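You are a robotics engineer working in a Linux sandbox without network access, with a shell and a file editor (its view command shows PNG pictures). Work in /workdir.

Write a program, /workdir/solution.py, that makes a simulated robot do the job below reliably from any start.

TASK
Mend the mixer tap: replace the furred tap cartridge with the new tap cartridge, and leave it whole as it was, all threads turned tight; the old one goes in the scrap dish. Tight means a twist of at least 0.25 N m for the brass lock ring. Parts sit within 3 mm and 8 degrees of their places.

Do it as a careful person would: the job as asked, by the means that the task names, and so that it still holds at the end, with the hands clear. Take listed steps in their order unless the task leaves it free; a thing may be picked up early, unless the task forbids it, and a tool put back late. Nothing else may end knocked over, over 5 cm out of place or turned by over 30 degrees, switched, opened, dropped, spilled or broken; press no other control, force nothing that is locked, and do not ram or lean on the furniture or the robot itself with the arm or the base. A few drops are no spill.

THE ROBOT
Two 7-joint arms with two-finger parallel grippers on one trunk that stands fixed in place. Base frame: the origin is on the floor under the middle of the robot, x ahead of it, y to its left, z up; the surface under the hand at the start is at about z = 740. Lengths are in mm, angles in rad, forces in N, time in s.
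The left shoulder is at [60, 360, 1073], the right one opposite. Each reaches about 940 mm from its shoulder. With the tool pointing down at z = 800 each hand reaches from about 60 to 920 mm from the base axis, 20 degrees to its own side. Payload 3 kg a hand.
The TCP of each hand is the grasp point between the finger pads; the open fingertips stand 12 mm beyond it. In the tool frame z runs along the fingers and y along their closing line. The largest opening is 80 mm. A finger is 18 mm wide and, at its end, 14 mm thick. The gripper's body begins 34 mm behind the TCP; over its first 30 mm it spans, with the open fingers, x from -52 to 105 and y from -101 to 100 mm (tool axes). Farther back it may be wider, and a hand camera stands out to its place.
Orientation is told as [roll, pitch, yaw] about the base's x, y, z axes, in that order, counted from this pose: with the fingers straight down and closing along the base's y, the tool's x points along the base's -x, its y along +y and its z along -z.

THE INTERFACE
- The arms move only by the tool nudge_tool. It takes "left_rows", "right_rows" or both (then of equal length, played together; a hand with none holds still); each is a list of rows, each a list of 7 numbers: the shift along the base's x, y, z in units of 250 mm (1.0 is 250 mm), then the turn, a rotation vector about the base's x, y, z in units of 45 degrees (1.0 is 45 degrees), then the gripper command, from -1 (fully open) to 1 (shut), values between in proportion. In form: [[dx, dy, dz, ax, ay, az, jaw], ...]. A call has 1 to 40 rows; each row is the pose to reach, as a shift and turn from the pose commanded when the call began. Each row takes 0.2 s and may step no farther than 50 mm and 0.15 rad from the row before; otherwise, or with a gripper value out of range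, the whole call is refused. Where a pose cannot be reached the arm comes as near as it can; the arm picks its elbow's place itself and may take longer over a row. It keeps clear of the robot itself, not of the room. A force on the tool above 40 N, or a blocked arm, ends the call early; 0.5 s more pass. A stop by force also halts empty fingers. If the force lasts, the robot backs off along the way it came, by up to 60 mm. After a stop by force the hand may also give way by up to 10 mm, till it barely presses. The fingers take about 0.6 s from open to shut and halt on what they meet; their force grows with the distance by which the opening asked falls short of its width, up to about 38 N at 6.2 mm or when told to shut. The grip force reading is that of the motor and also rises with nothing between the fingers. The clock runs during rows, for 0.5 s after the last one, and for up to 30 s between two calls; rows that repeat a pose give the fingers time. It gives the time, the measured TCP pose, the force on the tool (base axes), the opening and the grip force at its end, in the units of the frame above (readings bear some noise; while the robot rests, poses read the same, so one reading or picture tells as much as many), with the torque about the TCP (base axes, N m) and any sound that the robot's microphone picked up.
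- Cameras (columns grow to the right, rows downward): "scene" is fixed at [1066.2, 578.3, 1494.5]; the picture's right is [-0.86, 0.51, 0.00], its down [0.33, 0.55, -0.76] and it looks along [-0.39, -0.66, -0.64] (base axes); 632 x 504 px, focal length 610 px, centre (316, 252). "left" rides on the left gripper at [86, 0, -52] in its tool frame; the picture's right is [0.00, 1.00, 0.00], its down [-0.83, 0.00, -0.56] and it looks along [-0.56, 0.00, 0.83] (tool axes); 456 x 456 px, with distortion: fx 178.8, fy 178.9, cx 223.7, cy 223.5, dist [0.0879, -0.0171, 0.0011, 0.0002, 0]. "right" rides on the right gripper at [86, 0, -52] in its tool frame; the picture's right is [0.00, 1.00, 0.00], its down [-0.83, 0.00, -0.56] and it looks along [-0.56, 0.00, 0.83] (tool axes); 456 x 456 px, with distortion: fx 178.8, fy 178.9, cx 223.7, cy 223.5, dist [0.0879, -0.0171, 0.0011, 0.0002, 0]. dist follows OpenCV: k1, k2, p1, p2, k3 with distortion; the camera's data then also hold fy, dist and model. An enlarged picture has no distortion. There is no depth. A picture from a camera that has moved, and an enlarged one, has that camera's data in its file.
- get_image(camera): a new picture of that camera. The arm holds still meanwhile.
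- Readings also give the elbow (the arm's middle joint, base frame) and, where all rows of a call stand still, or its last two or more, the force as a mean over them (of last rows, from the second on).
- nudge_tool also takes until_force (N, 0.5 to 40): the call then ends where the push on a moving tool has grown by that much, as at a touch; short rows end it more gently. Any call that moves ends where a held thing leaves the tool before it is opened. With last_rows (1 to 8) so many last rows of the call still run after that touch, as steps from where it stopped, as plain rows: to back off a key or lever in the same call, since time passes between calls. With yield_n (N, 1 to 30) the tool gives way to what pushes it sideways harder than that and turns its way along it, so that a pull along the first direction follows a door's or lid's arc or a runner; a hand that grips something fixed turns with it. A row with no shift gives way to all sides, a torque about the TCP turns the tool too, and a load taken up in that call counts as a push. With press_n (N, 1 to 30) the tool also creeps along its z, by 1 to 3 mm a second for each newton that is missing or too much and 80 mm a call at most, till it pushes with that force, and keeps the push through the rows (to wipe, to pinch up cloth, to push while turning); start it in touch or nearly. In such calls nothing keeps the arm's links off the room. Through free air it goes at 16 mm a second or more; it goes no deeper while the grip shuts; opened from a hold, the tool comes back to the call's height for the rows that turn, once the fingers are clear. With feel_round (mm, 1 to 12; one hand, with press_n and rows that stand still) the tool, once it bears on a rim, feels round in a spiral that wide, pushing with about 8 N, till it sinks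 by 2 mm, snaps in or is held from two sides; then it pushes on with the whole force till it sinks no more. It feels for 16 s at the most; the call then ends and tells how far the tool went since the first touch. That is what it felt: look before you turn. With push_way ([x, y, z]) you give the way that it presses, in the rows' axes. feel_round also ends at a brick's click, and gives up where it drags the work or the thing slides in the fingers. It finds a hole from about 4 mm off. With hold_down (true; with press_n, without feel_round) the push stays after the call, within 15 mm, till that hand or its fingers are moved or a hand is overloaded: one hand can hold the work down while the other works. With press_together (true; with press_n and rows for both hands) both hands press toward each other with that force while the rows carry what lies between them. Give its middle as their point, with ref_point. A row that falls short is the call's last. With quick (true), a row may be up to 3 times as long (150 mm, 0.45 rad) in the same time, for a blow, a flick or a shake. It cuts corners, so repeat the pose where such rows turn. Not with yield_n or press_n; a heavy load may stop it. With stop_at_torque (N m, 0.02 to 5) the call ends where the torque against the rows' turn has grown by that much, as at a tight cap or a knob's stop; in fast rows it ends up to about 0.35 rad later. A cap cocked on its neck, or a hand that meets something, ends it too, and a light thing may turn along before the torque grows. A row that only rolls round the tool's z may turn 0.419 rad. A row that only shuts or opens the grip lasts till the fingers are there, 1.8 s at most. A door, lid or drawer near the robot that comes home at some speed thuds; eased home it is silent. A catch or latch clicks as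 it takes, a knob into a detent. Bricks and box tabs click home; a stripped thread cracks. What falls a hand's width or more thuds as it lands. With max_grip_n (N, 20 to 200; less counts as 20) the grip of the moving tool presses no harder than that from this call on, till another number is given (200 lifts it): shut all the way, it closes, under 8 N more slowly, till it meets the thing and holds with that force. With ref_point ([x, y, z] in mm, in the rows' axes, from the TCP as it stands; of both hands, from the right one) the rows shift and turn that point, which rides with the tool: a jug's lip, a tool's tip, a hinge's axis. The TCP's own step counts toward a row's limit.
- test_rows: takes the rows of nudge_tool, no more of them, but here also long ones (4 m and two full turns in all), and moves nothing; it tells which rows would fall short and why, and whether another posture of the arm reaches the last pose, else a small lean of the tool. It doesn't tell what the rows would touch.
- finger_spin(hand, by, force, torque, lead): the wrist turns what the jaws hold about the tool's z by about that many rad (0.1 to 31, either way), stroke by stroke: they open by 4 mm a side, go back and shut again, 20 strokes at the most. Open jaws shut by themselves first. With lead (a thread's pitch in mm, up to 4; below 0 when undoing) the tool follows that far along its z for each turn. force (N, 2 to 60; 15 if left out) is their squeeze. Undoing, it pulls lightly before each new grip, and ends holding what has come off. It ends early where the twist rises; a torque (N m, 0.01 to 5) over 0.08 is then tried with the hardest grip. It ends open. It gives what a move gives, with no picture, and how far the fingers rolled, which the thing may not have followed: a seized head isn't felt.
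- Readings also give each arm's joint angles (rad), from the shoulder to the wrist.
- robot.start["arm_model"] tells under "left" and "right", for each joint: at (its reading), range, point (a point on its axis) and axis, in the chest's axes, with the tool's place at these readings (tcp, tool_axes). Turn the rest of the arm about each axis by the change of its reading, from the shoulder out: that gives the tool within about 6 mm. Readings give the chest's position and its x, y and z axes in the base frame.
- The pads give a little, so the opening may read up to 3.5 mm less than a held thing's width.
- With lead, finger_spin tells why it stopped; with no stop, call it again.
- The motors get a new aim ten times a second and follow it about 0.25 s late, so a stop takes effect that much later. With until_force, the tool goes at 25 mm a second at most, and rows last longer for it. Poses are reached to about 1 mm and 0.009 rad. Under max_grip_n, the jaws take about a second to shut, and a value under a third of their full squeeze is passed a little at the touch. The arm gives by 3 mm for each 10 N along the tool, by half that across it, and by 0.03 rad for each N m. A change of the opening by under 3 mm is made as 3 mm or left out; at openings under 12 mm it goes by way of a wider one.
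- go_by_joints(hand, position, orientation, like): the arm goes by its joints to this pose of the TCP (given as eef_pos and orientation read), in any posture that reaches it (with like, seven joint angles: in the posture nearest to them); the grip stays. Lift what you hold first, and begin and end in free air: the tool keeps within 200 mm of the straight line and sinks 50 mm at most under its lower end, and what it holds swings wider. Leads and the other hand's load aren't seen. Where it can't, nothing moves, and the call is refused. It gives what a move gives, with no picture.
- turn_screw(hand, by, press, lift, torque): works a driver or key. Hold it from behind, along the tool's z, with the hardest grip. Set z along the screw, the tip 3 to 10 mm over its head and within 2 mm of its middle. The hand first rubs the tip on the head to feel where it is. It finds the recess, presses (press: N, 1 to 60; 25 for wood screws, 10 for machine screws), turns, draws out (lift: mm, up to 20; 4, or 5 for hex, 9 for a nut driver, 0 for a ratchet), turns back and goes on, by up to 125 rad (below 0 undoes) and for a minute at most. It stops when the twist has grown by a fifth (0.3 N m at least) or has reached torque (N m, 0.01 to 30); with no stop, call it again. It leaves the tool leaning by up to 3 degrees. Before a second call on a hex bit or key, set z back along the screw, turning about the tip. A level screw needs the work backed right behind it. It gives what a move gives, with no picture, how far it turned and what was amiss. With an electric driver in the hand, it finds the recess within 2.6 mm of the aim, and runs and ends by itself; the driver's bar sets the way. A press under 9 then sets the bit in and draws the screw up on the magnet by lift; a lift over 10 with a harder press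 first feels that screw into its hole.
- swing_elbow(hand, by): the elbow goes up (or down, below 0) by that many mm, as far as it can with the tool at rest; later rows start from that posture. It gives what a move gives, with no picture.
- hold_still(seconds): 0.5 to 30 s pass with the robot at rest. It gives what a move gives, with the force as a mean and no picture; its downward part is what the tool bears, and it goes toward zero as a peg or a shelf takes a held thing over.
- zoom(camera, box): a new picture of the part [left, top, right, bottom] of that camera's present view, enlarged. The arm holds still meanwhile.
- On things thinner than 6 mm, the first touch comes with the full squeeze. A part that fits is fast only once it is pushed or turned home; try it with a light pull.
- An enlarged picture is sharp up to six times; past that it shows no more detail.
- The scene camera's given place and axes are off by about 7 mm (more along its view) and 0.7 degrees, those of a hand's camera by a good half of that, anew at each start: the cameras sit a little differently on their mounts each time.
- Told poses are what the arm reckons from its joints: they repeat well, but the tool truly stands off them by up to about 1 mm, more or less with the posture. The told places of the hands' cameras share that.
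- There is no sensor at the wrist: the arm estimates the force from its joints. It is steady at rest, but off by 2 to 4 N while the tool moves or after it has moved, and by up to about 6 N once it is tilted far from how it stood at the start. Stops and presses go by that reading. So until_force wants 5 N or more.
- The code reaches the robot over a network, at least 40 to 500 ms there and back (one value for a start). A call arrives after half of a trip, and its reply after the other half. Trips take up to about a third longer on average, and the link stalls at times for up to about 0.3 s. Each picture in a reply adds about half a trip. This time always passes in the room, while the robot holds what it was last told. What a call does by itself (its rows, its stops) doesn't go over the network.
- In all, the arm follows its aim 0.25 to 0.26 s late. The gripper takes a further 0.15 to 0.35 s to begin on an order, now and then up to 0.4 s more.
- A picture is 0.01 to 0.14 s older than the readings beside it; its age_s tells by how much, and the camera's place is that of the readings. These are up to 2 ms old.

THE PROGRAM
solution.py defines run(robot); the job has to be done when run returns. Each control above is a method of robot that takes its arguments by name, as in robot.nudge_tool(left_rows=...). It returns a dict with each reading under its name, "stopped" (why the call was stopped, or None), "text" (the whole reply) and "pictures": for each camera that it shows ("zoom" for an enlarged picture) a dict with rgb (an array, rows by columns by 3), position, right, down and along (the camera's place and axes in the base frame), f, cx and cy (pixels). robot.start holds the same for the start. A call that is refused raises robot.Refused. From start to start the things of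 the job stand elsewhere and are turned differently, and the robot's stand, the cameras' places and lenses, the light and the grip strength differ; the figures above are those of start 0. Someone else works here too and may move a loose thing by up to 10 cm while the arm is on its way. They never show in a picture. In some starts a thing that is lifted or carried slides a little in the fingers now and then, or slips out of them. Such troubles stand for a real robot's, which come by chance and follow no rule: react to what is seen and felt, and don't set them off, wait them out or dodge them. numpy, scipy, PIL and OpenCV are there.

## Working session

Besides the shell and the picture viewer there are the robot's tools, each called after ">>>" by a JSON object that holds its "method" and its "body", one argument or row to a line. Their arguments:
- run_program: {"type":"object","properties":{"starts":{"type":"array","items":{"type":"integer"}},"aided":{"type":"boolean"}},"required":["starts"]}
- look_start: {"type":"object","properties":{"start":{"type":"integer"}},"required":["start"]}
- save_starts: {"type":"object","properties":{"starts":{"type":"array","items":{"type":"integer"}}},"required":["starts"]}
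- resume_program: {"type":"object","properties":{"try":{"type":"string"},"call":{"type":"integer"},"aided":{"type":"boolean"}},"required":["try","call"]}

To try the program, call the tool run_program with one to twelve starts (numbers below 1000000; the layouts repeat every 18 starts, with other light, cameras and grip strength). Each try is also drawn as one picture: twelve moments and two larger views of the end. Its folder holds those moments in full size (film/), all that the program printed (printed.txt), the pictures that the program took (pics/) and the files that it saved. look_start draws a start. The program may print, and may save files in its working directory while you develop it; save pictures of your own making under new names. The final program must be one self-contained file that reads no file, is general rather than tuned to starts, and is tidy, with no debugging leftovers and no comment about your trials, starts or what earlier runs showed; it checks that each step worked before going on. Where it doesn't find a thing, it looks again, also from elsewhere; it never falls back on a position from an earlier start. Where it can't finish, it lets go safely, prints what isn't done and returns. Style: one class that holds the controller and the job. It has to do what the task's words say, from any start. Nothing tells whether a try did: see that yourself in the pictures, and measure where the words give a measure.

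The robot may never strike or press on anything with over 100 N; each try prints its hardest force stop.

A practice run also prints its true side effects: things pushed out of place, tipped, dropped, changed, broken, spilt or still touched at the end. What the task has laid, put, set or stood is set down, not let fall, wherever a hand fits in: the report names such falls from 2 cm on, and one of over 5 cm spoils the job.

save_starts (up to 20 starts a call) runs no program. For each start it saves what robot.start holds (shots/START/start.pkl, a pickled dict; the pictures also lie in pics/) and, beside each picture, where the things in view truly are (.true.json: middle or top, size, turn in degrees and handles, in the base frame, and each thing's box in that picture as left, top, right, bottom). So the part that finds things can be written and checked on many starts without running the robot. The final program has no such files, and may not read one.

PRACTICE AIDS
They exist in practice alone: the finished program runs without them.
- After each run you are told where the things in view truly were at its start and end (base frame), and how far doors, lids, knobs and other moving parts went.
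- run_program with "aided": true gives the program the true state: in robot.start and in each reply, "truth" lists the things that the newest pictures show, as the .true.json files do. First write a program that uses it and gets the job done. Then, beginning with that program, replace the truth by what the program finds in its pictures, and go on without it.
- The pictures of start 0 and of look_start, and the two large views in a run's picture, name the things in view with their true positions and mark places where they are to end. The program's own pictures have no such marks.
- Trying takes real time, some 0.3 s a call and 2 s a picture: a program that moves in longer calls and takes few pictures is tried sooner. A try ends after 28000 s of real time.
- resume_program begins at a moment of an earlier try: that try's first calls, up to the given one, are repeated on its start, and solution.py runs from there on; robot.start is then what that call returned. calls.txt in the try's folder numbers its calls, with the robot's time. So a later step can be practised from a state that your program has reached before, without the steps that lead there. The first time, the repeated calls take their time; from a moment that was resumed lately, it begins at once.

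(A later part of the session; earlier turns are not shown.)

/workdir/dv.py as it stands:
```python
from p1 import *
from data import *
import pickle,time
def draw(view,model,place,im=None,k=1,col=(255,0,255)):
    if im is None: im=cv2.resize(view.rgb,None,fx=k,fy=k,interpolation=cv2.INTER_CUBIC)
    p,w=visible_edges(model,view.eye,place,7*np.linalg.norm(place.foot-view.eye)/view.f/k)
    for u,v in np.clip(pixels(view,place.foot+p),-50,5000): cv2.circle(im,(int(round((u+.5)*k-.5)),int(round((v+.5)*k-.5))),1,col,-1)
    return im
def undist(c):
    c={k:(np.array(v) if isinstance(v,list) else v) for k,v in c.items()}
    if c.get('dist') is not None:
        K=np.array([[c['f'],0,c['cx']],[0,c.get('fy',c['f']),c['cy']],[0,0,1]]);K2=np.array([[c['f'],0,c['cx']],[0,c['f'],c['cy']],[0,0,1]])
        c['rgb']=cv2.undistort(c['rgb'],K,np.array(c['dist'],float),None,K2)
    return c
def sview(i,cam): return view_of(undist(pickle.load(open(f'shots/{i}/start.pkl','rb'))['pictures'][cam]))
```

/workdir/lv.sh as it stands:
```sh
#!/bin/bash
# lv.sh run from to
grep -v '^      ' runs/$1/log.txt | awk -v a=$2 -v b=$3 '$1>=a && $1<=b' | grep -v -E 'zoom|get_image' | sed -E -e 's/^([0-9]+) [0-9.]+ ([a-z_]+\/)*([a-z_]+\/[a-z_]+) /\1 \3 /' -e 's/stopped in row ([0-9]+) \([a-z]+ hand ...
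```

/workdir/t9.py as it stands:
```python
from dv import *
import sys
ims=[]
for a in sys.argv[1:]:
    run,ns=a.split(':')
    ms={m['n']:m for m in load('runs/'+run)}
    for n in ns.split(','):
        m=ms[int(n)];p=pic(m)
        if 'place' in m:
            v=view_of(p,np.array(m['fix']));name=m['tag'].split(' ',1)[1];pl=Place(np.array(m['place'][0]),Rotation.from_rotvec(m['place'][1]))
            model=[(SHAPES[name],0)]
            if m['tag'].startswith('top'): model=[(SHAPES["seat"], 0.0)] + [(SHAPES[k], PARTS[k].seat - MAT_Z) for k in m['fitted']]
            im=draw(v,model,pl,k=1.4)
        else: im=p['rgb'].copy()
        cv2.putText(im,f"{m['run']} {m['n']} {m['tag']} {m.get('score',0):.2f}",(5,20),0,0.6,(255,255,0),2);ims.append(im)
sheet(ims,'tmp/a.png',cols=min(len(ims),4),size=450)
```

>>> {"method": "run_program", "body": {
  "starts": [500,501,503,504,506,507,508,509,511,513,516,517],
  "aided": true
}}

```text
start 500: the program ran to its end; ended at 1181 s after 690 calls; force stops 1, the hardest at 40 N; side effects: none; picture: runs/040_start500/film.png
truly, at the start (base frame, mm): new tap cartridge middle [653.0, -169.0, 783.0], turned -85.0 degrees; chrome dome middle [724.0, -60.0, 877.0], turned 90.0 degrees; tap lever middle [751.0, -60.0, 910.0], turned 90.0 degrees; mixer scrap top [689.0, 105.0, 756.0], turned 90.0 degrees; mixer tap leaflet middle [492.0, -85.0, 873.0], turned 87.0 degrees; scrap dish middle [689.0, 105.0, 763.0], turned 90.0 degrees; mixer tap body middle [751.0, -60.0, 813.0], turned 90.0 degrees; teal t-shirt middle [643.0, -528.0, 776.0], its own corners (two of the hem, then the upper outer ends) [[639.0, -449.0, 745.0], [647.0, -521.0, 745.0], [545.0, -577.0, 745.0], [720.0, -473.0, 745.0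]], the middle of its top edge [620.0, -612.0, 749.0], 21% lying open
truly, at the end (base frame, mm): new tap cartridge middle [724.0, -61.0, 880.0], turned -89.0 degrees; chrome dome middle [724.0, -60.0, 877.0], turned 90.0 degrees; tap lever middle [751.0, -60.0, 910.0], turned 90.0 degrees; furred tap cartridge middle [689.0, 106.0, 787.0], turned 136.0 degrees; mixer scrap top [689.0, 105.0, 756.0], turned 90.0 degrees; teal t-shirt middle [643.0, -528.0, 776.0], its own corners (two of the hem, then the upper outer ends) [[639.0, -449.0, 745.0], [647.0, -521.0, 745.0], [545.0, -577.0, 745.0], [720.0, -473.0, 745.0]], the middle of its top edge [620.0, -612.0, 749.0], 21% lying open; ironing tray middle [634.0, -525.0, 755.0], turned 180.0 degrees
DROP oldC 145|oldC slipped 146|fingers met something at oldC 165|fingers missed oldC 253|fingers met something at oldC 270|fingers missed oldC 364|fingers met something at oldC 381|fingers missed oldC 474|DROP newC 517|newC slipped 518|The tap is mended.

time 1181.2 calls 690

start 501: the program ran to its end; ended at 1071 s after 504 calls; force stops 1, the hardest at 40 N; side effects: none; picture: runs/040_start501/film.png
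truly, at the start (base frame, mm): new tap cartridge middle [524.0, -205.0, 783.0], turned 44.0 degrees; chrome dome middle [624.0, -10.0, 877.0], turned 90.0 degrees; tap lever middle [651.0, -10.0, 910.0], turned 90.0 degrees; mixer scrap top [589.0, 155.0, 756.0], turned 90.0 degrees; mixer tap leaflet middle [394.0, -10.0, 873.0], turned 90.0 degrees; scrap dish middle [589.0, 155.0, 763.0], turned 90.0 degrees; teal t-shirt middle [543.0, -478.0, 776.0], its own corners (two of the hem, then the upper outer ends) [[539.0, -399.0, 745.0], [547.0, -471.0, 745.0], [445.0, -527.0, 745.0], [620.0, -423.0, 745.0]], the middle of its top edge [520.0, -562.0, 749.0], 21% lying open; mixer tap body middle [651.0, -10.0, 813.0], turned 90.0 degrees; ironing tray middle [534.0, -475.0, 755.0], turned 180.0 degrees
truly, at the end (base frame, mm): new tap cartridge middle [585.0, -106.0, 764.0], turned -85.0 degrees; brass lock ring middle [768.0, -95.0, 760.0], turned -48.0 degrees; chrome dome middle [527.0, -309.0, 753.0], turned 11.0 degrees; tap lever middle [669.0, -166.0, 768.0], turned 54.0 degrees; furred tap cartridge middle [588.0, 156.0, 787.0], turned 90.0 degrees; mixer scrap top [589.0, 155.0, 756.0], turned 90.0 degrees; teal t-shirt middle [543.0, -478.0, 776.0], its own corners (two of the hem, then the upper outer ends) [[539.0, -399.0, 745.0], [547.0, -471.0, 745.0], [445.0, -527.0, 745.0], [620.0, -423.0, 745.0]], the middle of its top edge [520.0, -562.0, 749.0], 21% lying open; ironing tray middle [534.0, -475.0, 755.0], turned 180.0 degrees
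DROP lever 65|lever slipped 66|DROP dome 86|dome slipped 87|DROP ring 162|ring slipped 163|DROP newC 204|newC slipped 205|newC nogrip 219|newC nogrip 233|newC nogrip 247|newC nogrip 260|!! 270 fit/put_on/fetch/pick_up/shove/lower right forearm leant on something, up to 10 N|newC nogrip 273|newC nogrip 301|fingers missed newC 442|newC nogrip 457|newC nogrip 471|newC nogrip 485|newC nogrip 499|Not done: fitting newC, fitting ring, fitting dome, fitting lever, making sure that oldC is still in dish

time 1071.1 calls 504

start 503: the program ran to its end; ended at 571 s after 308 calls; force stops 0; side effects: mixer old was dropped, not set down; picture: runs/040_start503/film.png
truly, at the start (base frame, mm): new tap cartridge middle [787.0, -139.0, 783.0], turned 71.0 degrees; chrome dome middle [774.0, 40.0, 877.0], turned 90.0 degrees; tap lever middle [801.0, 40.0, 910.0], turned 90.0 degrees; mixer scrap top [739.0, 205.0, 756.0], turned 90.0 degrees; mixer tap leaflet middle [539.0, 25.0, 873.0], turned 92.0 degrees; teal t-shirt middle [693.0, -428.0, 776.0], its own corners (two of the hem, then the upper outer ends) [[689.0, -349.0, 745.0], [697.0, -421.0, 745.0], [595.0, -477.0, 745.0], [770.0, -373.0, 745.0]], the middle of its top edge [670.0, -512.0, 749.0], 21% lying open; ironing tray middle [684.0, -425.0, 755.0], turned 180.0 degrees
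truly, at the end (base frame, mm): new tap cartridge middle [774.0, 40.0, 880.0], turned 92.0 degrees; chrome dome middle [774.0, 40.0, 877.0], turned 90.0 degrees; tap lever middle [800.0, 40.0, 910.0], turned 90.0 degrees; furred tap cartridge middle [738.0, 205.0, 787.0], turned 89.0 degrees; mixer scrap top [739.0, 205.0, 756.0], turned 90.0 degrees; teal t-shirt middle [693.0, -428.0, 776.0], its own corners (two of the hem, then the upper outer ends) [[689.0, -349.0, 745.0], [697.0, -421.0, 745.0], [595.0, -477.0, 745.0], [770.0, -373.0, 745.0]], the middle of its top edge [670.0, -512.0, 749.0], 21% lying open; ironing tray middle [684.0, -425.0, 755.0], turned 180.0 degrees
DROP oldC 144|oldC slipped 145|DROP lever 265|lever slipped 266|The tap is mended.

time 570.5 calls 308

start 504: the program ran to its end; ended at 591 s after 331 calls; force stops 0; side effects: none; picture: runs/040_start504/film.png
truly, at the start (base frame, mm): new tap cartridge middle [690.0, -108.0, 783.0], turned 7.0 degrees; chrome dome middle [774.0, 40.0, 877.0], turned 90.0 degrees; tap lever middle [801.0, 40.0, 910.0], turned 90.0 degrees; mixer scrap top [739.0, 205.0, 756.0], turned 90.0 degrees; mixer tap leaflet middle [548.0, 66.0, 873.0], turned 87.0 degrees; scrap dish middle [739.0, 205.0, 763.0], turned 90.0 degrees; teal t-shirt middle [693.0, -428.0, 776.0], its own corners (two of the hem, then the upper outer ends) [[689.0, -349.0, 745.0], [697.0, -421.0, 745.0], [595.0, -477.0, 745.0], [770.0, -373.0, 745.0]], the middle of its top edge [670.0, -512.0, 749.0], 21% lying open
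truly, at the end (base frame, mm): new tap cartridge middle [774.0, 40.0, 880.0], turned -91.0 degrees; chrome dome middle [774.0, 40.0, 877.0], turned 80.0 degrees; tap lever middle [801.0, 40.0, 910.0], turned 89.0 degrees; furred tap cartridge middle [738.0, 205.0, 787.0], turned 90.0 degrees; mixer scrap top [739.0, 205.0, 756.0], turned 90.0 degrees; teal t-shirt middle [693.0, -428.0, 776.0], its own corners (two of the hem, then the upper outer ends) [[689.0, -349.0, 745.0], [697.0, -421.0, 745.0], [595.0, -477.0, 745.0], [770.0, -373.0, 745.0]], the middle of its top edge [670.0, -512.0, 749.0], 21% lying open; ironing tray middle [684.0, -425.0, 755.0], turned 180.0 degrees
!! 84 take_off/park/set_down/travel/go/move heard: thud|!! 84 take_off/park/set_down/travel/go/move stopped in row 11 (left hand): held thing left tool; comma|dome slipped 84|DROP ring 128|ring slipped 129|!! 291 fit/put_on/over_tap/over_block/travel/go/move heard: thud|!! 291 fit/put_on/over_tap/over_block/travel/go/move stopped in row 1 (left hand): held thing left tool; comman|lever slipped 291|The tap is mended.

time 591.2 calls 331

start 506: the program ran to its end; ended at 666 s after 350 calls; force stops 0; side effects: none; picture: runs/040_start506/film.png
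truly, at the start (base frame, mm): new tap cartridge middle [629.0, -156.0, 783.0], turned -60.0 degrees; chrome dome middle [624.0, 40.0, 877.0], turned 90.0 degrees; tap lever middle [651.0, 40.0, 910.0], turned 90.0 degrees; mixer scrap top [589.0, 205.0, 756.0], turned 90.0 degrees; mixer tap leaflet middle [390.0, 24.0, 873.0], turned 88.0 degrees; mixer tap body middle [652.0, 40.0, 813.0], turned 90.0 degrees; scrap dish middle [589.0, 205.0, 763.0], turned 90.0 degrees; tap mending board middle [659.0, 40.0, 746.0], turned 90.0 degrees
truly, at the end (base frame, mm): new tap cartridge middle [622.0, 41.0, 880.0], turned -91.0 degrees; chrome dome middle [622.0, 40.0, 877.0], turned 84.0 degrees; tap lever middle [649.0, 40.0, 910.0], turned 89.0 degrees; furred tap cartridge middle [589.0, 205.0, 787.0], turned 123.0 degrees; mixer scrap top [589.0, 205.0, 756.0], turned 90.0 degrees; teal t-shirt middle [543.0, -428.0, 776.0], its own corners (two of the hem, then the upper outer ends) [[539.0, -349.0, 745.0], [547.0, -421.0, 745.0], [445.0, -477.0, 745.0], [620.0, -373.0, 745.0]], the middle of its top edge [520.0, -512.0, 749.0], 21% lying open; ironing tray middle [534.0, -425.0, 755.0], turned 180.0 degrees
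!! 85 take_off/park/set_down/travel/go/move heard: thud|!! 85 take_off/park/set_down/travel/go/move stopped in row 5 (right hand): held thing left tool; comma|dome slipped 85|DROP ring 129|ring slipped 130|DROP oldC 150|oldC slipped 151|DROP dome 262|dome slipped 263|DROP lever 306|lever slipped 307|The tap is mended.

time 665.7 calls 350

start 507: the program ran to its end; ended at 518 s after 301 calls; force stops 0; side effects: none; picture: runs/040_start507/film.png
truly, at the start (base frame, mm): new tap cartridge middle [722.0, -263.0, 783.0], turned -133.0 degrees; chrome dome middle [724.0, -60.0, 877.0], turned 90.0 degrees; tap lever middle [751.0, -60.0, 910.0], turned 90.0 degrees; mixer scrap top [689.0, 105.0, 756.0], turned 90.0 degrees; mixer tap leaflet middle [502.0, -57.0, 873.0], turned 90.0 degrees; scrap dish middle [689.0, 105.0, 763.0], turned 90.0 degrees
truly, at the end (base frame, mm): new tap cartridge middle [723.0, -60.0, 880.0], turned -91.0 degrees; chrome dome middle [723.0, -60.0, 877.0], turned -1.0 degrees; tap lever middle [750.0, -60.0, 910.0], turned 89.0 degrees; furred tap cartridge middle [689.0, 105.0, 787.0], turned 90.0 degrees; mixer scrap top [689.0, 105.0, 756.0], turned 90.0 degrees; teal t-shirt middle [643.0, -528.0, 776.0], its own corners (two of the hem, then the upper outer ends) [[639.0, -449.0, 745.0], [647.0, -521.0, 745.0], [545.0, -577.0, 745.0], [720.0, -473.0, 745.0]], the middle of its top edge [620.0, -612.0, 749.0], 21% lying open; ironing tray middle [634.0, -525.0, 755.0], turned 180.0 degrees
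DROP lever 67|lever slipped 68|DROP dome 90|dome slipped 91|The tap is mended.

time 517.5 calls 301

start 508: the program ran to its end; ended at 642 s after 369 calls; force stops 0; side effects: none; picture: runs/040_start508/film.png
truly, at the start (base frame, mm): new tap cartridge middle [675.0, -164.0, 783.0], turned 1.0 degrees; chrome dome middle [724.0, 40.0, 877.0], turned 90.0 degrees; tap lever middle [751.0, 40.0, 910.0], turned 90.0 degrees; mixer scrap top [689.0, 205.0, 756.0], turned 90.0 degrees; mixer tap leaflet middle [494.0, 40.0, 873.0], turned 90.0 degrees; scrap dish middle [689.0, 205.0, 763.0], turned 90.0 degrees; teal t-shirt middle [643.0, -428.0, 776.0], its own corners (two of the hem, then the upper outer ends) [[639.0, -349.0, 745.0], [647.0, -421.0, 745.0], [545.0, -477.0, 745.0], [720.0, -373.0, 745.0]], the middle of its top edge [620.0, -512.0, 749.0], 21% lying open; ironing tray middle [634.0, -425.0, 755.0], turned 180.0 degrees
truly, at the end (base frame, mm): new tap cartridge middle [665.0, -267.0, 752.0], turned 91.0 degrees; brass lock ring middle [769.0, -211.0, 761.0], turned 173.0 degrees; chrome dome middle [730.0, -240.0, 753.0], turned 0.0 degrees; tap lever middle [781.0, -118.0, 768.0], turned 90.0 degrees; furred tap cartridge middle [690.0, 206.0, 787.0], turned -160.0 degrees; mixer scrap top [689.0, 205.0, 756.0], turned 90.0 degrees; teal t-shirt middle [643.0, -428.0, 776.0], its own corners (two of the hem, then the upper outer ends) [[639.0, -349.0, 745.0], [647.0, -421.0, 745.0], [545.0, -477.0, 745.0], [720.0, -373.0, 745.0]], the middle of its top edge [620.0, -512.0, 749.0], 21% lying open; ironing tray middle [634.0, -425.0, 755.0], turned 180.0 degrees
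DROP ring 125|ring slipped 126|DROP oldC 147|oldC slipped 148|fingers met something at oldC 173|newC nogrip 217|newC nogrip 231|newC nogrip 245|newC nogrip 258|newC nogrip 271|newC nogrip 284|newC nogrip 298|newC nogrip 311|!! 321 fit/put_on/fetch/pick_up/shove/lower right forearm leant on something, up to 8 N|newC nogrip 324|newC nogrip 337|newC nogrip 351|newC nogrip 365|Not done: fitting newC, fitting ring, fitting dome, fitting lever, making sure that oldC is still in dish

time 641.5 calls 369

start 509: the program ran to its end; ended at 646 s after 377 calls; force stops 0; side effects: none; picture: runs/040_start509/film.png
truly, at the start (base frame, mm): new tap cartridge middle [618.0, -42.0, 783.0], turned 134.0 degrees; chrome dome middle [674.0, 90.0, 877.0], turned 90.0 degrees; tap lever middle [701.0, 90.0, 910.0], turned 90.0 degrees; mixer scrap top [639.0, 255.0, 756.0], turned 90.0 degrees; teal t-shirt middle [593.0, -378.0, 776.0], its own corners (two of the hem, then the upper outer ends) [[589.0, -299.0, 745.0], [597.0, -371.0, 745.0], [495.0, -427.0, 745.0], [670.0, -323.0, 745.0]], the middle of its top edge [570.0, -462.0, 749.0], 21% lying open; ironing tray middle [584.0, -375.0, 755.0], turned 180.0 degrees; mixer tap leaflet middle [446.0, 98.0, 873.0], turned 88.0 degrees; mixer tap body middle [702.0, 90.0, 813.0], turned 90.0 degrees; scrap dish middle [639.0, 255.0, 763.0], turned 90.0 degrees
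truly, at the end (base frame, mm): new tap cartridge middle [673.0, 91.0, 880.0], turned 90.0 degrees; chrome dome middle [673.0, 91.0, 877.0], turned 166.0 degrees; tap lever middle [700.0, 90.0, 910.0], turned 88.0 degrees; furred tap cartridge middle [638.0, 255.0, 787.0], turned 89.0 degrees; mixer scrap top [639.0, 255.0, 756.0], turned 90.0 degrees; teal t-shirt middle [593.0, -378.0, 776.0], its own corners (two of the hem, then the upper outer ends) [[589.0, -299.0, 745.0], [597.0, -371.0, 745.0], [495.0, -427.0, 745.0], [670.0, -323.0, 745.0]], the middle of its top edge [570.0, -462.0, 749.0], 21% lying open; ironing tray middle [584.0, -375.0, 755.0], turned 180.0 degrees; scrap dish middle [639.0, 255.0, 763.0], turned 90.0 degrees
DROP ring 188|ring slipped 189|DROP dome 260|dome slipped 261|!! 279 fit/put_on/over_tap/over_block/travel/go/move heard: thud|!! 279 fit/put_on/over_tap/over_block/travel/go/move stopped in row 4 (right hand): held thing left tool; comma|dome slipped 279|DROP lever 332|lever slipped 333|The tap is mended.

time 646.1 calls 377

start 511: the program ran to its end; ended at 757 s after 418 calls; force stops 0; side effects: none; picture: runs/040_start511/film.png
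truly, at the start (base frame, mm): new tap cartridge middle [648.0, -97.0, 783.0], turned -43.0 degrees; chrome dome middle [724.0, 90.0, 877.0], turned 90.0 degrees; tap lever middle [751.0, 90.0, 910.0], turned 90.0 degrees; mixer scrap top [689.0, 255.0, 756.0], turned 90.0 degrees; mixer tap leaflet middle [491.0, 83.0, 873.0], turned 87.0 degrees; teal t-shirt middle [643.0, -378.0, 776.0], its own corners (two of the hem, then the upper outer ends) [[639.0, -299.0, 745.0], [647.0, -371.0, 745.0], [545.0, -427.0, 745.0], [720.0, -323.0, 745.0]], the middle of its top edge [620.0, -462.0, 749.0], 21% lying open; ironing tray middle [634.0, -375.0, 755.0], turned 180.0 degrees; scrap dish middle [689.0, 255.0, 763.0], turned 90.0 degrees
truly, at the end (base frame, mm): new tap cartridge middle [724.0, 91.0, 880.0], turned -92.0 degrees; brass lock ring middle [860.0, 154.0, 760.0], turned -15.0 degrees; chrome dome middle [717.0, 367.0, 753.0], turned -1.0 degrees; tap lever middle [814.0, 297.0, 768.0], turned 180.0 degrees; furred tap cartridge middle [687.0, 255.0, 787.0], turned 92.0 degrees; mixer scrap top [689.0, 255.0, 756.0], turned 90.0 degrees; teal t-shirt middle [643.0, -378.0, 776.0], its own corners (two of the hem, then the upper outer ends) [[639.0, -299.0, 745.0], [647.0, -371.0, 745.0], [545.0, -427.0, 745.0], [720.0, -323.0, 745.0]], the middle of its top edge [620.0, -462.0, 749.0], 21% lying open; ironing tray middle [634.0, -375.0, 755.0], turned 180.0 degrees
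DROP oldC 140|oldC slipped 141|ring nogrip 200|ring nogrip 216|ring nogrip 225|fingers missed ring 254|ring nogrip 264|fingers missed ring 292|ring nogrip 302|fingers missed ring 332|ring nogrip 342|fingers missed ring 372|ring nogrip 382|fingers missed ring 412|Not done: fitting ring, fitting dome, fitting lever, making sure that oldC is still in dish

time 757.2 calls 418

start 513: the program ran to its end; ended at 567 s after 302 calls; force stops 0; side effects: none; picture: runs/040_start513/film.png
truly, at the start (base frame, mm): new tap cartridge middle [749.0, -71.0, 783.0], turned -58.0 degrees; chrome dome middle [724.0, 40.0, 877.0], turned 90.0 degrees; tap lever middle [751.0, 40.0, 910.0], turned 90.0 degrees; mixer scrap top [689.0, 205.0, 756.0], turned 90.0 degrees; scrap dish middle [689.0, 205.0, 763.0], turned 90.0 degrees; mixer tap leaflet middle [501.0, 34.0, 873.0], turned 91.0 degrees; teal t-shirt middle [643.0, -428.0, 776.0], its own corners (two of the hem, then the upper outer ends) [[639.0, -349.0, 745.0], [647.0, -421.0, 745.0], [545.0, -477.0, 745.0], [720.0, -373.0, 745.0]], the middle of its top edge [620.0, -512.0, 749.0], 21% lying open
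truly, at the end (base frame, mm): new tap cartridge middle [724.0, 41.0, 880.0], turned -90.0 degrees; chrome dome middle [724.0, 41.0, 877.0], turned 177.0 degrees; tap lever middle [750.0, 41.0, 910.0], turned 90.0 degrees; furred tap cartridge middle [690.0, 205.0, 787.0], turned 90.0 degrees; mixer scrap top [689.0, 205.0, 756.0], turned 90.0 degrees; teal t-shirt middle [643.0, -428.0, 776.0], its own corners (two of the hem, then the upper outer ends) [[639.0, -349.0, 745.0], [647.0, -421.0, 745.0], [545.0, -477.0, 745.0], [720.0, -373.0, 745.0]], the middle of its top edge [620.0, -512.0, 749.0], 21% lying open; ironing tray middle [634.0, -425.0, 755.0], turned 180.0 degrees
DROP dome 85|dome slipped 86|DROP ring 131|ring slipped 132|The tap is mended.

time 566.6 calls 302

start 516: the program ran to its end; ended at 693 s after 378 calls; force stops 0; side effects: none; picture: runs/040_start516/film.png
truly, at the start (base frame, mm): new tap cartridge middle [683.0, -282.0, 783.0], turned -44.0 degrees; chrome dome middle [774.0, -60.0, 877.0], turned 90.0 degrees; tap lever middle [801.0, -60.0, 910.0], turned 90.0 degrees; mixer scrap top [739.0, 105.0, 756.0], turned 90.0 degrees; mixer tap leaflet middle [554.0, -25.0, 873.0], turned 90.0 degrees; scrap dish middle [739.0, 105.0, 763.0], turned 90.0 degrees; teal t-shirt middle [693.0, -528.0, 776.0], its own corners (two of the hem, then the upper outer ends) [[689.0, -449.0, 745.0], [697.0, -521.0, 745.0], [595.0, -577.0, 745.0], [770.0, -473.0, 745.0]], the middle of its top edge [670.0, -612.0, 749.0], 21% lying open; mixer tap body middle [801.0, -60.0, 813.0], turned 90.0 degrees
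truly, at the end (base frame, mm): new tap cartridge middle [774.0, -60.0, 880.0], turned -91.0 degrees; chrome dome middle [774.0, -60.0, 877.0], turned 89.0 degrees; tap lever middle [801.0, -60.0, 910.0], turned 90.0 degrees; furred tap cartridge middle [723.0, 102.0, 769.0], turned -148.0 degrees; mixer scrap top [739.0, 105.0, 756.0], turned 90.0 degrees; teal t-shirt middle [693.0, -528.0, 776.0], its own corners (two of the hem, then the upper outer ends) [[689.0, -449.0, 745.0], [697.0, -521.0, 745.0], [595.0, -577.0, 745.0], [770.0, -473.0, 745.0]], the middle of its top edge [670.0, -612.0, 749.0], 21% lying open; ironing tray middle [684.0, -525.0, 755.0], turned 180.0 degrees
DROP oldC 143|oldC slipped 144|DROP newC 167|newC slipped 168|newC nogrip 182|DROP ring 254|ring slipped 255|The tap is mended.

time 692.7 calls 378

start 517: the program ran to its end; ended at 616 s after 352 calls; force stops 0; side effects: mixer old was dropped, not set down; picture: runs/040_start517/film.png
truly, at the start (base frame, mm): new tap cartridge middle [575.0, -132.0, 783.0], turned -152.0 degrees; chrome dome middle [674.0, -10.0, 877.0], turned 90.0 degrees; tap lever middle [701.0, -10.0, 910.0], turned 90.0 degrees; mixer scrap top [639.0, 155.0, 756.0], turned 90.0 degrees; teal t-shirt middle [593.0, -478.0, 776.0], its own corners (two of the hem, then the upper outer ends) [[589.0, -399.0, 745.0], [597.0, -471.0, 745.0], [495.0, -527.0, 745.0], [670.0, -423.0, 745.0]], the middle of its top edge [570.0, -562.0, 749.0], 21% lying open; mixer tap leaflet middle [440.0, 12.0, 873.0], turned 91.0 degrees; scrap dish middle [639.0, 155.0, 763.0], turned 90.0 degrees; ironing tray middle [584.0, -475.0, 755.0], turned 180.0 degrees
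truly, at the end (base frame, mm): new tap cartridge middle [674.0, -9.0, 880.0], turned 91.0 degrees; chrome dome middle [673.0, -10.0, 877.0], turned 90.0 degrees; tap lever middle [700.0, -10.0, 910.0], turned 90.0 degrees; furred tap cartridge middle [670.0, 124.0, 774.0], turned 57.0 degrees; mixer scrap top [639.0, 155.0, 756.0], turned 90.0 degrees; teal t-shirt middle [593.0, -478.0, 776.0], its own corners (two of the hem, then the upper outer ends) [[589.0, -399.0, 745.0], [597.0, -471.0, 745.0], [495.0, -527.0, 745.0], [670.0, -423.0, 745.0]], the middle of its top edge [570.0, -562.0, 749.0], 21% lying open; ironing tray middle [584.0, -475.0, 755.0], turned 180.0 degrees
DROP oldC 152|oldC slipped 153|DROP ring 204|ring slipped 205|lever nogrip 307|The tap is mended.

time 615.9 calls 352
```

```bash
cd /workdir && ./lv.sh 040_start508 195 262 200 | cut -c1-210
```

```text
195 let_go/jaws l 1 [0.0,0.0,0.0] 0.0  -> [689.8,205.8,799.9] [0.002,0.002,-0.003] F [-1.9,1.1,-1.2] Tz 0.06 w 39.8 g 0.0 el 1265.0 
196 set_down/rise l 3 [0.0,0.0,60.0] 0.0  -> [689.8,205.8,859.7] [0.002,0.002,-0.003] F [-0.8,-0.3,-2.3] Tz 0.07 w 39.8 g 0.0 el 1293.9 
197 go/move l 3 [0.5,0.3,105.0] 0.0  -> [689.9,206.6,965.1] [0.002,0.002,-0.003] F [-0.9,0.8,-2.1] Tz 0.01 w 39.8 g 0.0 el 1329.9 
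198 NOTE recognise dish 0.38 [689.7 205.8 752. ] yaw 0.2 up 1.0 err [0.7 0.8] 0.2
199 NOTE recognise old cartridge 0.23 [690.7 206.5 756. ] yaw -69.6 up 1.0 err [0.7 0.5] 0.4
200 go/move l 3 [-0.3,0.6,115.0] -0.0  -> [689.4,206.6,1080.3] [0.002,0.002,-0.003] F [-2.0,0.0,-2.2] Tz 0.02 w 39.8 g 0.0 el 1350.1 
201 go/move l 9 [-229.9,261.5,30.0] 0.0  -> [459.5,468.4,1109.2] [0.0,0.0,-0.005] F [-1.1,-0.9,-1.4] Tz 0.04 w 39.8 g 0.1 el 1393.1 
202 go/move r 12 [214.9,304.1,-30.0] -1.54  -> [675.2,-163.0,1079.5] [-0.007,0.003,-1.548] F [0.7,1.1,-0.1] Tz 0.13 w 43.0 g 0.1 el 1350.0 
203 go/move r 3 [0.0,-0.0,-115.0] 0.0  -> [674.4,-163.1,965.2] [-0.002,0.002,-1.539] F [0.1,-1.0,-0.9] Tz 0.13 w 43.0 g 0.1 el 1331.0 
204 go/move r 3 [0.0,0.0,-111.0] 0.0  -> [674.2,-163.1,853.7] [-0.002,0.002,-1.538] F [0.8,-0.3,0.6] Tz 0.15 w 43.0 g 0.0 el 1292.1 
205 NOTE recognise new cartridge 0.05 [ 660.9 -164.8  764.4] yaw 1.1 up 0.0 err [29.9 38.2] 13.1
207 NOTE recognise new cartridge 0.20 [ 661.5 -210.   752.4] yaw -151.8 up -0.0 err [30.5 -7. ] 40.2
208 regroup/rise l 1 [0.0,0.0,0.0] 0.0  -> [460.0,468.3,1109.9] [0.002,0.003,-0.003] F [-0.2,0.1,-2.3] Tz 0.07 w 39.8 g 0.0 el 1393.1 
209 regroup/rise r 5 [0.0,0.0,111.6] 0.0  -> [674.4,-163.2,965.5] [-0.001,0.002,-1.54] F [-0.3,0.1,0.3] Tz 0.06 w 43.0 g 0.1 el 1331.0 
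210 go/move r 17 [-15.7,3.6,-0.4] 2.34  -> [659.2,-159.4,964.9] [-0.005,-0.004,0.808] F [0.7,0.8,-0.2] Tz 0.09 w 0.0 g 28.7 el 1332.9 
211 go/move r 17 [-15.2,3.1,-0.2] 2.34  -> [644.3,-157.3,964.2] [-0.002,0.005,-3.141] F [0.7,-0.6,0.1] Tz 0.09 w 0.0 g 29.0 el 1318.2 
212 go/move r 1 [0.0,0.0,-20.0] -0.0  -> [644.0,-156.4,944.4] [-0.002,0.005,3.138] F [1.5,0.2,0.8] Tz 0.09 w 0.0 g 28.6 el 1310.9 
213 go/move r 4 [0.0,0.0,-127.0] 0.0  -> [643.3,-156.4,817.3] [-0.002,0.002,3.14] F [-0.2,0.2,-0.2] Tz 0.1 w 0.0 g 28.6 el 1254.0 
214 shove/lower r 17 [-0.0,-0.0,-50.0] 0.0 {'until_force': 6.0} -> [643.7,-156.4,767.4] [-0.002,0.002,3.14] F [0.4,-0.8,0.5] Tz 0.13 w 0.0 g 28.2 el 1225.9 
215 pick_up/shove r 16 [0.0,-63.0,0.0] 0.0 {'until_force': 14.0} -> [644.2,-219.9,767.6] [-0.002,0.002,3.14] F [0.6,-0.7,-0.4] Tz 0.08 w 0.0 g 28.6 el 1234.9 
216 shove/rise r 8 [0.0,0.0,197.4] 0.0  -> [644.1,-220.0,965.3] [-0.003,0.002,3.138] F [0.2,-0.7,0.0] Tz 0.1 w 0.0 g 28.4 el 1331.2 
217 let_go/jaws r 1 [0.0,0.0,0.0] 0.0  -> [643.9,-219.7,964.4] [-0.003,0.002,3.138] F [0.1,-1.1,0.0] Tz 0.09 w 40.0 g 0.1 el 1330.0 
218 regroup/rise l 1 [0.0,0.0,0.0] 0.0  -> [460.2,468.0,1109.6] [0.002,0.003,-0.003] F [-2.0,0.7,-1.5] Tz 0.09 w 39.8 g 0.1 el 1393.0 
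219 regroup/rise r 1 [0.0,0.0,0.6] 0.0  -> [644.0,-219.8,965.5] [-0.003,0.002,3.138] F [0.3,-1.3,0.0] Tz 0.13 w 40.0 g 0.0 el 1331.0 
221 NOTE recognise new cartridge 0.17 [ 663.3 -245.5  752.4] yaw 179.0 up 0.0 err [31.3 -0.5] -1.0
222 regroup/rise l 1 [0.0,0.0,0.0] 0.0  -> [460.2,468.0,1109.6] [0.002,0.003,-0.003] F [-2.1,0.7,-1.5] Tz 0.08 w 39.8 g 0.1 el 1393.0 
223 regroup/rise r 1 [0.0,0.0,0.0] 0.0  -> [644.0,-219.7,965.4] [-0.003,0.002,3.138] F [0.4,-1.3,0.0] Tz 0.14 w 40.0 g 0.1 el 1331.0 
224 go/move r 12 [-2.4,11.7,-0.8] -1.57  -> [642.3,-208.1,964.5] [-0.003,0.002,1.567] F [0.5,-0.8,0.4] Tz 0.04 w 0.0 g 28.2 el 1345.0 
225 go/move r 12 [-2.3,11.3,-0.2] -1.57  -> [639.5,-196.8,964.6] [-0.002,0.0,-0.004] F [0.3,0.1,0.2] Tz 0.06 w 0.0 g 28.6 el 1350.1 
226 go/move r 1 [0.0,0.0,-20.0] 0.0  -> [639.1,-195.9,944.5] [-0.002,0.0,0.002] F [0.3,0.2,1.3] Tz 0.08 w 0.0 g 28.4 el 1345.1 
227 go/move r 4 [0.0,0.0,-122.0] 0.0  -> [639.1,-196.7,822.2] [-0.002,0.0,0.0] F [0.4,-0.9,-1.1] Tz 0.17 w 0.0 g 28.4 el 1295.2 
228 shove/lower r 17 [-0.0,-0.0,-50.0] 0.0 {'until_force': 6.0} -> [639.5,-196.7,772.8] [-0.002,0.0,0.0] F [-0.3,0.4,0.9] Tz 0.15 w 0.0 g 28.6 el 1266.9 
229 pick_up/shove r 11 [0.0,-43.0,0.0] 0.0 {'until_force': 14.0} -> [639.8,-240.0,772.9] [-0.002,0.0,0.0] F [-0.3,0.4,0.0] Tz 0.05 w 0.0 g 28.9 el 1273.0 
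230 shove/rise r 8 [0.0,0.0,192.1] 0.0  -> [639.0,-240.2,964.7] [-0.002,0.0,0.0] F [1.5,-1.6,-1.5] Tz 0.03 w 0.0 g 28.8 el 1356.0 
231 let_go/jaws r 1 [0.0,0.0,0.0] 0.0  -> [638.9,-240.1,964.9] [-0.002,0.0,0.0] F [1.3,-1.3,-1.2] Tz 0.02 w 40.0 g 0.1 el 1356.0 
232 regroup/rise l 1 [0.0,0.0,0.0] 0.0  -> [460.2,468.0,1109.6] [0.002,0.003,-0.003] F [-1.4,1.0,-2.0] Tz 0.02 w 39.8 g 0.0 el 1393.2 
233 regroup/rise r 1 [0.0,0.0,0.1] 0.0  -> [638.9,-240.1,964.9] [-0.002,0.0,0.0] F [1.3,-1.4,-1.2] Tz 0.02 w 40.0 g 0.0 el 1356.0 
235 NOTE recognise new cartridge 0.16 [ 663.2 -263.3  752.4] yaw 177.9 up 0.0 err [31.2 -1.3] -2.1
236 regroup/rise l 1 [0.0,0.0,0.0] 0.0  -> [460.2,468.0,1109.6] [0.002,0.003,-0.003] F [-1.4,0.9,-2.1] Tz 0.01 w 39.8 g 0.1 el 1393.2 
237 regroup/rise r 1 [0.0,0.0,0.1] 0.0  -> [638.9,-240.0,964.9] [-0.002,0.0,0.0] F [1.3,-1.4,-1.1] Tz 0.02 w 40.0 g 0.1 el 1356.0 
238 go/move r 12 [7.9,-22.4,-0.3] -1.57  -> [647.4,-262.1,964.6] [-0.002,0.0,-1.571] F [0.3,-0.6,-0.1] Tz 0.08 w 0.0 g 28.8 el 1355.8 
239 go/move r 1 [0.0,0.0,-20.0] 0.0  -> [647.5,-261.9,944.9] [-0.004,0.0,-1.571] F [0.9,-0.2,0.1] Tz 0.1 w 0.0 g 28.7 el 1350.9 
240 go/move r 4 [0.0,0.0,-130.0] 0.0  -> [647.0,-262.2,814.1] [-0.004,0.0,-1.571] F [-0.1,1.5,1.2] Tz 0.11 w 0.0 g 28.7 el 1299.1 
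241 shove/lower r 17 [-0.0,-0.0,-50.0] 0.0 {'until_force': 6.0} -> [647.8,-262.2,776.8] [-0.002,0.0,-1.571] F [1.2,-0.2,0.8] Tz 0.17 w 0.0 g 28.1 el 1280.0 ["STOP15 touch
242 shove/lower r 4 [-0.0,-0.0,-11.8] 0.0 {'until_force': 6.0} -> [647.4,-262.2,776.8] [-0.004,0.0,-1.571] F [1.5,-1.0,0.4] Tz 0.18 w 0.0 g 28.7 el 1280.0 ["STOP3 touch
243 pick_up/shove r 7 [25.0,0.0,0.0] 0.0 {'press_n': 8.0,'push_way': [0,0,-1]} -> [672.7,-261.5,776.7] [0.0,0.0,-1.571] F [-1.5,-0.3,8.9] Tz 0.08 w 0.0 g 28.5 el 1267.1 
244 shove/rise r 8 [0.0,0.0,188.3] 0.0  -> [671.9,-262.2,960.5] [-0.004,0.0,-1.571] F [0.2,-0.2,-2.5] Tz 0.07 w 0.0 g 28.8 el 1343.9 
245 let_go/jaws r 1 [0.0,0.0,0.0] 0.0  -> [671.9,-262.2,960.5] [-0.004,0.0,-1.571] F [-0.2,0.0,-1.9] Tz 0.08 w 40.0 g 0.1 el 1344.2 
246 regroup/rise l 1 [0.0,0.0,0.0] 0.0  -> [460.2,468.0,1109.6] [0.002,0.003,-0.003] F [-2.1,-0.4,-2.4] Tz 0.02 w 39.8 g 0.0 el 1392.9 
247 regroup/rise r 1 [0.0,0.0,4.5] 0.0  -> [672.0,-262.3,965.1] [-0.002,0.0,-1.571] F [-0.7,0.3,-2.7] Tz 0.08 w 40.0 g 0.0 el 1345.1 
249 NOTE recognise new cartridge 0.15 [ 689.2 -261.7  752.4] yaw -139.1 up 0.0 err [31.2  0.3] 40.9
250 regroup/rise l 1 [0.0,0.0,0.0] 0.0  -> [460.2,468.0,1109.6] [0.002,0.003,-0.003] F [-2.1,-0.4,-2.4] Tz 0.02 w 39.8 g 0.0 el 1392.9 
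251 regroup/rise r 1 [0.0,0.0,0.0] 0.0  -> [671.9,-262.3,965.0] [-0.004,0.0,-1.571] F [-0.7,0.3,-2.6] Tz 0.08 w 40.0 g 0.1 el 1345.1 
252 go/move r 3 [-13.6,16.8,0.0] 0.39  -> [658.7,-245.7,965.2] [-0.004,0.0,-1.178] F [0.8,-1.2,-0.4] Tz 0.18 w 0.0 g 28.9 el 1349.9 
253 go/move r 1 [0.0,0.0,-20.0] 0.0  -> [658.8,-245.4,945.2] [-0.004,0.002,-1.18] F [0.8,-0.2,-0.1] Tz 0.11 w 0.0 g 28.4 el 1344.8 
254 go/move r 4 [0.0,0.0,-130.0] 0.0  -> [658.3,-244.7,815.5] [-0.002,0.0,-1.18] F [0.7,-1.8,1.0] Tz 0.06 w 0.0 g 28.4 el 1293.0 
255 shove/lower r 17 [-0.0,-0.0,-50.0] 0.0 {'until_force': 6.0} -> [658.4,-245.7,764.8] [-0.004,0.002,-1.18] F [2.3,-0.7,0.6] Tz 0.22 w 0.0 g 28.8 el 1264.9 
256 pick_up/shove r 7 [-9.6,23.1,0.0] 0.0 {'until_force': 14.0} -> [649.2,-221.8,765.1] [-0.004,0.0,-1.182] F [1.3,0.0,-0.4] Tz 0.19 w 0.0 g 29.1 el 1268.1 
257 shove/rise r 8 [0.0,0.0,199.9] 0.0  -> [648.8,-222.0,964.5] [0.0,0.0,-1.18] F [0.8,-0.8,-1.1] Tz 0.07 w 0.0 g 28.8 el 1352.1 
258 let_go/jaws r 1 [0.0,0.0,0.0] 0.0  -> [648.8,-221.8,964.9] [0.0,0.0,-1.18] F [0.5,-0.8,-1.0] Tz 0.08 w 40.0 g 0.0 el 1352.1 
259 regroup/rise l 1 [0.0,0.0,0.0] 0.0  -> [460.2,468.0,1109.6] [0.002,0.003,-0.003] F [-2.3,-0.4,-1.5] Tz 0.01 w 39.8 g 0.0 el 1393.0 
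260 regroup/rise r 1 [0.0,0.0,0.1] 0.0  -> [648.8,-221.8,964.9] [0.0,0.0,-1.18] F [0.5,-0.7,-0.9] Tz 0.08 w 40.0 g 0.0 el 1352.1 
262 NOTE recognise new cartridge 0.18 [ 689.7 -266.1  752.4] yaw -138.1 up 0.0 err [31.7  0.9] 38.9
```

```bash
cd /workdir && grep NOTE runs/040_start508/log.txt | awk '$1>140' | cut -c1-150 | head -40; grep -n "^      " runs/040_start508/log.txt | tail -1 | cut -c1-700
```

```text
155 NOTE recognise old cartridge 0.18 [ 663.  -209.1  752.4] yaw -152.4 up 0.0 err [ -42.  -339.1] 27.6 (old truth)
156 NOTE recognise old cartridge 0.19 [706.3 131.3 752. ] yaw -0.3 up 1.0 err [1.3 1.3] -0.3
160 NOTE recognise old cartridge 0.18 [705.5 131.4 752. ] yaw 0.8 up 1.0 err [0.5 1.4] 0.8
179 NOTE recognise old cartridge 0.18 [ 662.7 -208.9  752.4] yaw -152.4 up -0.0 err [-146.3 -338.9] 36.6 (old truth)
180 NOTE recognise old cartridge 0.20 [809.6 130.9 752. ] yaw -6.6 up 1.0 err [0.6 0.9] 2.4
184 NOTE recognise old cartridge 0.23 [809.4 130.5 752. ] yaw -7.5 up 1.0 err [0.4 0.5] 1.5
192 NOTE recognise dish 0.38 [690.2 206.  752. ] yaw 0.3 up 1.0 err [1.2 1. ] 0.3
198 NOTE recognise dish 0.38 [689.7 205.8 752. ] yaw 0.2 up 1.0 err [0.7 0.8] 0.2
199 NOTE recognise old cartridge 0.23 [690.7 206.5 756. ] yaw -69.6 up 1.0 err [0.7 0.5] 0.4
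205 NOTE recognise new cartridge 0.05 [ 660.9 -164.8  764.4] yaw 1.1 up 0.0 err [29.9 38.2] 13.1
207 NOTE recognise new cartridge 0.20 [ 661.5 -210.   752.4] yaw -151.8 up -0.0 err [30.5 -7. ] 40.2
221 NOTE recognise new cartridge 0.17 [ 663.3 -245.5  752.4] yaw 179.0 up 0.0 err [31.3 -0.5] -1.0
235 NOTE recognise new cartridge 0.16 [ 663.2 -263.3  752.4] yaw 177.9 up 0.0 err [31.2 -1.3] -2.1
249 NOTE recognise new cartridge 0.15 [ 689.2 -261.7  752.4] yaw -139.1 up 0.0 err [31.2  0.3] 40.9
262 NOTE recognise new cartridge 0.18 [ 689.7 -266.1  752.4] yaw -138.1 up 0.0 err [31.7  0.9] 38.9
275 NOTE recognise new cartridge 0.23 [ 656.  -267.3  752.4] yaw -139.5 up 0.0 err [31.   0.7] 39.5
288 NOTE recognise new cartridge 0.22 [ 635.6 -276.2  752.4] yaw -139.5 up -0.0 err [31.6  0.8] 40.5
302 NOTE recognise new cartridge 0.24 [ 681.4 -276.1  752.4] yaw -139.5 up 0.0 err [31.4  0.9] 39.5
315 NOTE recognise new cartridge 0.24 [ 681.3 -277.6  752.4] yaw -140.2 up 0.0 err [31.3  0.4] 39.8
328 NOTE recognise new cartridge 0.21 [ 700.8 -280.   752.4] yaw -140.8 up 0.0 err [31.8  0. ] 40.2
341 NOTE recognise new cartridge 0.23 [ 650.7 -267.1  752.4] yaw -140.0 up 0.0 err [31.7 -0.1] 40.0
355 NOTE recognise new cartridge 0.24 [ 696.1 -266.8  752.4] yaw -139.9 up -0.0 err [32.1  0.2] 40.1
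DROP ring 125 | Mishap: the ring slipped out of the fingers 126  | DROP old cartridge 147 | Mishap: the old cartridge slipped out of the fingers 148  
493:       [('new tap', [664.0, -267.0, 752.0], 90.0, 90), ('chrome ', [730.0, -240.0, 753.0], 0.0, 0), ('tap lev', [781.0, -118.0, 768.0], 90.0, 0), ('ironing', [634.0, -425.0, 755.0], 180.0, 0), ('mixer t', [751.0, 40.0, 813.0], 90.0, 0), ('mixer t', [493.0, 41.0, 873.0], 90.0, 0)]
```

```bash
cd /workdir && grep -E "NOTE|shove " runs/040_start501/log.txt | awk '$1>200 && $1<470' | sed -E 's/^([0-9]+) [0-9.]+ ([a-z_]+\/)*([a-z_]+\/[a-z_]+) /\1 \3 /; s/ F \[.*//; s/recognise //' | cut -c1-150 | head -50; python3 t9.py 040_start501:207,221,235,249,262,275,304,445 2>&1 | tail -1
```

```text
210 NOTE new cartridge 0.24 [597.1 -97.3 764.4] yaw -10.9 up 0.0 err [-30.9   6.7] 0.1
217 pick_up/shove r 16 [-58.2, -24.1, 0.0] 0.0 {'until_force': 14.0} -> [612.0, -118.5, 786.1] [-0.002, -0.005, 1.571]
223 NOTE new cartridge 0.22 [568.4 -93.3 764.4] yaw -12.9 up 0.0 err [-30.6   7.7] 0.1
231 pick_up/shove r 12 [-17.2, -41.6, 0.0] 0.0 {'press_n': 8.0, 'push_way': [0, 0, -1]} -> [567.2, -157.4, 774.2] [-0.003, -0.007, 1.183]
237 NOTE new cartridge 0.16 [568.3 -94.2 764.4] yaw -15.4 up 0.0 err [-29.7   8.8] -1.4
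245 pick_up/shove r 12 [-17.2, -41.6, 0.0] 0.0 {'press_n': 8.0, 'push_way': [0, 0, -1]} -> [567.4, -158.8, 774.7] [-0.002, 0.005, 1.182]
251 NOTE new cartridge 0.16 [568.3 -94.2 764.4] yaw -15.5 up 0.0 err [-29.7   8.8] -1.5
258 pick_up/shove r 16 [-58.2, -24.1, 0.0] 0.0 {'until_force': 14.0} -> [596.4, -111.4, 785.0] [0.002, 0.0, 1.566]
264 NOTE new cartridge 0.15 [547.9 -94.9 764.4] yaw -14.0 up 0.0 err [-30.1   8.1] -1.0
271 pick_up/shove r 9 [30.5, -12.6, 0.0] 0.0 {'until_force': 14.0} -> [552.9, -105.8, 768.7] [0.0, 0.0, 3.142]
287 NOTE new cartridge 0.10 [560.8 -98.8 764.4] yaw -0.7 up 0.0 err [-32.2   2.2] -0.7
290 NOTE new cartridge 0.17 [562.3 -98.5 764.4] yaw -1.6 up 0.0 err [-30.7   2.5] -1.6
299 pick_up/shove r 7 [-9.6, -23.1, 0.0] 0.0 {'press_n': 8.0, 'push_way': [0, 0, -1]} -> [569.9, -138.0, 784.5] [-0.002, 0.002, 1.178]
305 NOTE new cartridge 0.19 [ 561.9 -105.2  764.4] yaw 34.2 up -0.0 err [-31.1   3.8] 40.2
309 NOTE new cartridge 0.17 [ 561.4 -104.4  764.4] yaw 33.7 up 0.0 err [-31.6   4.6] 39.7
312 NOTE new cartridge 0.18 [ 561.8 -105.5  764.4] yaw 34.9 up 0.0 err [-31.2   3.5] 40.9
315 NOTE new cartridge 0.18 [ 561.7 -106.1  764.4] yaw 36.0 up 0.0 err [-31.3   2.9] 42.0
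318 NOTE new cartridge 0.13 [ 561.1 -104.   764.4] yaw -6.7 up 0.0 err [-31.9   5. ] -0.7
322 NOTE new cartridge 0.21 [ 562.  -104.2  764.4] yaw 34.1 up 0.0 err [-31.    4.8] 40.1
323 NOTE new cartridge 0.04 [632.7 -24.6 794.4] yaw 93.5 up 0.0 err [39.7 84.4] -80.5
326 NOTE new cartridge 0.04 [ 430.5 -219.7  752.4] yaw -131.1 up 0.0 err [-162.5 -110.7] 54.9
327 NOTE new cartridge 0.07 [558.1 -48.7 794.4] yaw 129.8 up 0.0 err [-34.9  60.3] -44.2
328 NOTE new cartridge 0.06 [ 660.7 -158.   764.4] yaw 6.5 up -0.0 err [ 67.7 -49. ] 12.5
329 NOTE new cartridge 0.05 [ 523.9 -203.6  752.4] yaw 129.8 up -0.0 err [-69.1 -94.6] -44.2
333 NOTE new cartridge 0.07 [ 660.7 -157.8  764.4] yaw -66.6 up 0.0 err [ 67.7 -48.8] -60.6
334 NOTE new cartridge 0.06 [542.1 110.  768.4] yaw -44.5 up 0.0 err [-50.9 219. ] -38.5
335 NOTE new cartridge 0.06 [564.2 -89.4 794.4] yaw 129.7 up 0.0 err [-28.8  19.6] -44.3
336 NOTE new cartridge 0.06 [570.8 -75.1 764.4] yaw 129.0 up 0.0 err [-22.2  33.9] -45.0
339 NOTE new cartridge 0.07 [ 674.9 -143.4  764.4] yaw -77.1 up 0.0 err [ 81.9 -34.4] -71.1
343 NOTE new cartridge 0.16 [ 561.5 -103.   764.4] yaw 33.6 up 0.0 err [-31.5   6. ] 39.6
346 NOTE new cartridge 0.13 [ 560.7 -102.   764.4] yaw -6.3 up 0.0 err [-32.3   7. ] -0.3
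349 NOTE new cartridge 0.17 [ 561.4 -102.6  764.4] yaw -6.6 up 0.0 err [-31.6   6.4] -0.6
352 NOTE new cartridge 0.15 [ 562.  -104.3  764.4] yaw 35.0 up 0.0 err [-31.    4.7] 41.0
357 NOTE new cartridge 0.03 [ 400.5 -204.6  752.4] yaw -40.8 up 0.0 err [-192.5  -95.6] -34.8
358 NOTE new cartridge 0.04 [ 445.1 -237.9  752.4] yaw -173.9 up 0.0 err [-147.9 -128.9] 12.1
359 NOTE new cartridge 0.06 [564.1   0.  794.4] yaw 129.2 up 0.0 err [-28.9 109. ] -44.8
360 NOTE new cartridge 0.04 [ 424.5 -233.4  752.4] yaw -131.1 up 0.0 err [-168.5 -124.4] 54.9
363 NOTE new cartridge 0.04 [557.2 -36.8 794.4] yaw 129.5 up 0.0 err [-35.8  72.2] -44.5
371 locate/shove r 9 [30.5, 12.6, 0.0] 0.0 {'until_force': 14.0} -> [385.1, -281.8, 772.6] [0.0, 0.005, 1.571]
375 NOTE new cartridge 0.17 [ 563.  -104.6  764.4] yaw 34.2 up 0.0 err [-30.    4.4] 40.2
379 NOTE new cartridge 0.18 [ 561.4 -104.5  764.4] yaw 33.9 up 0.0 err [-31.6   4.5] 39.9
382 NOTE new cartridge 0.18 [ 561.8 -105.2  764.4] yaw 34.7 up 0.0 err [-31.2   3.8] 40.7
385 NOTE new cartridge 0.18 [ 561.5 -106.2  764.4] yaw 36.0 up 0.0 err [-31.5   2.8] 42.0
388 NOTE new cartridge 0.13 [ 561.2 -104.1  764.4] yaw -6.3 up 0.0 err [-31.8   4.9] -0.3
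391 NOTE new cartridge 0.21 [ 562.  -103.9  764.4] yaw 33.9 up -0.0 err [-31.    5.1] 39.9
392 NOTE new cartridge 0.04 [668.8  30.7 794.4] yaw -176.7 up 0.0 err [ 75.8 139.7] 9.3
395 NOTE new cartridge 0.04 [ 406.8 -288.9  752.4] yaw 86.0 up 0.0 err [-186.2 -179.9] -88.0
396 NOTE new cartridge 0.05 [564.   -3.6 794.4] yaw 129.4 up 0.0 err [-29.  105.4] -44.6
397 NOTE new cartridge 0.04 [ 467.8 -225.5  752.4] yaw -134.4 up 0.0 err [-125.2 -116.5] 51.6
398 NOTE new cartridge 0.06 [ 660.4 -158.   764.4] yaw 6.5 up -0.0 err [ 67.4 -49. ] 12.5
KeyError: 207
```

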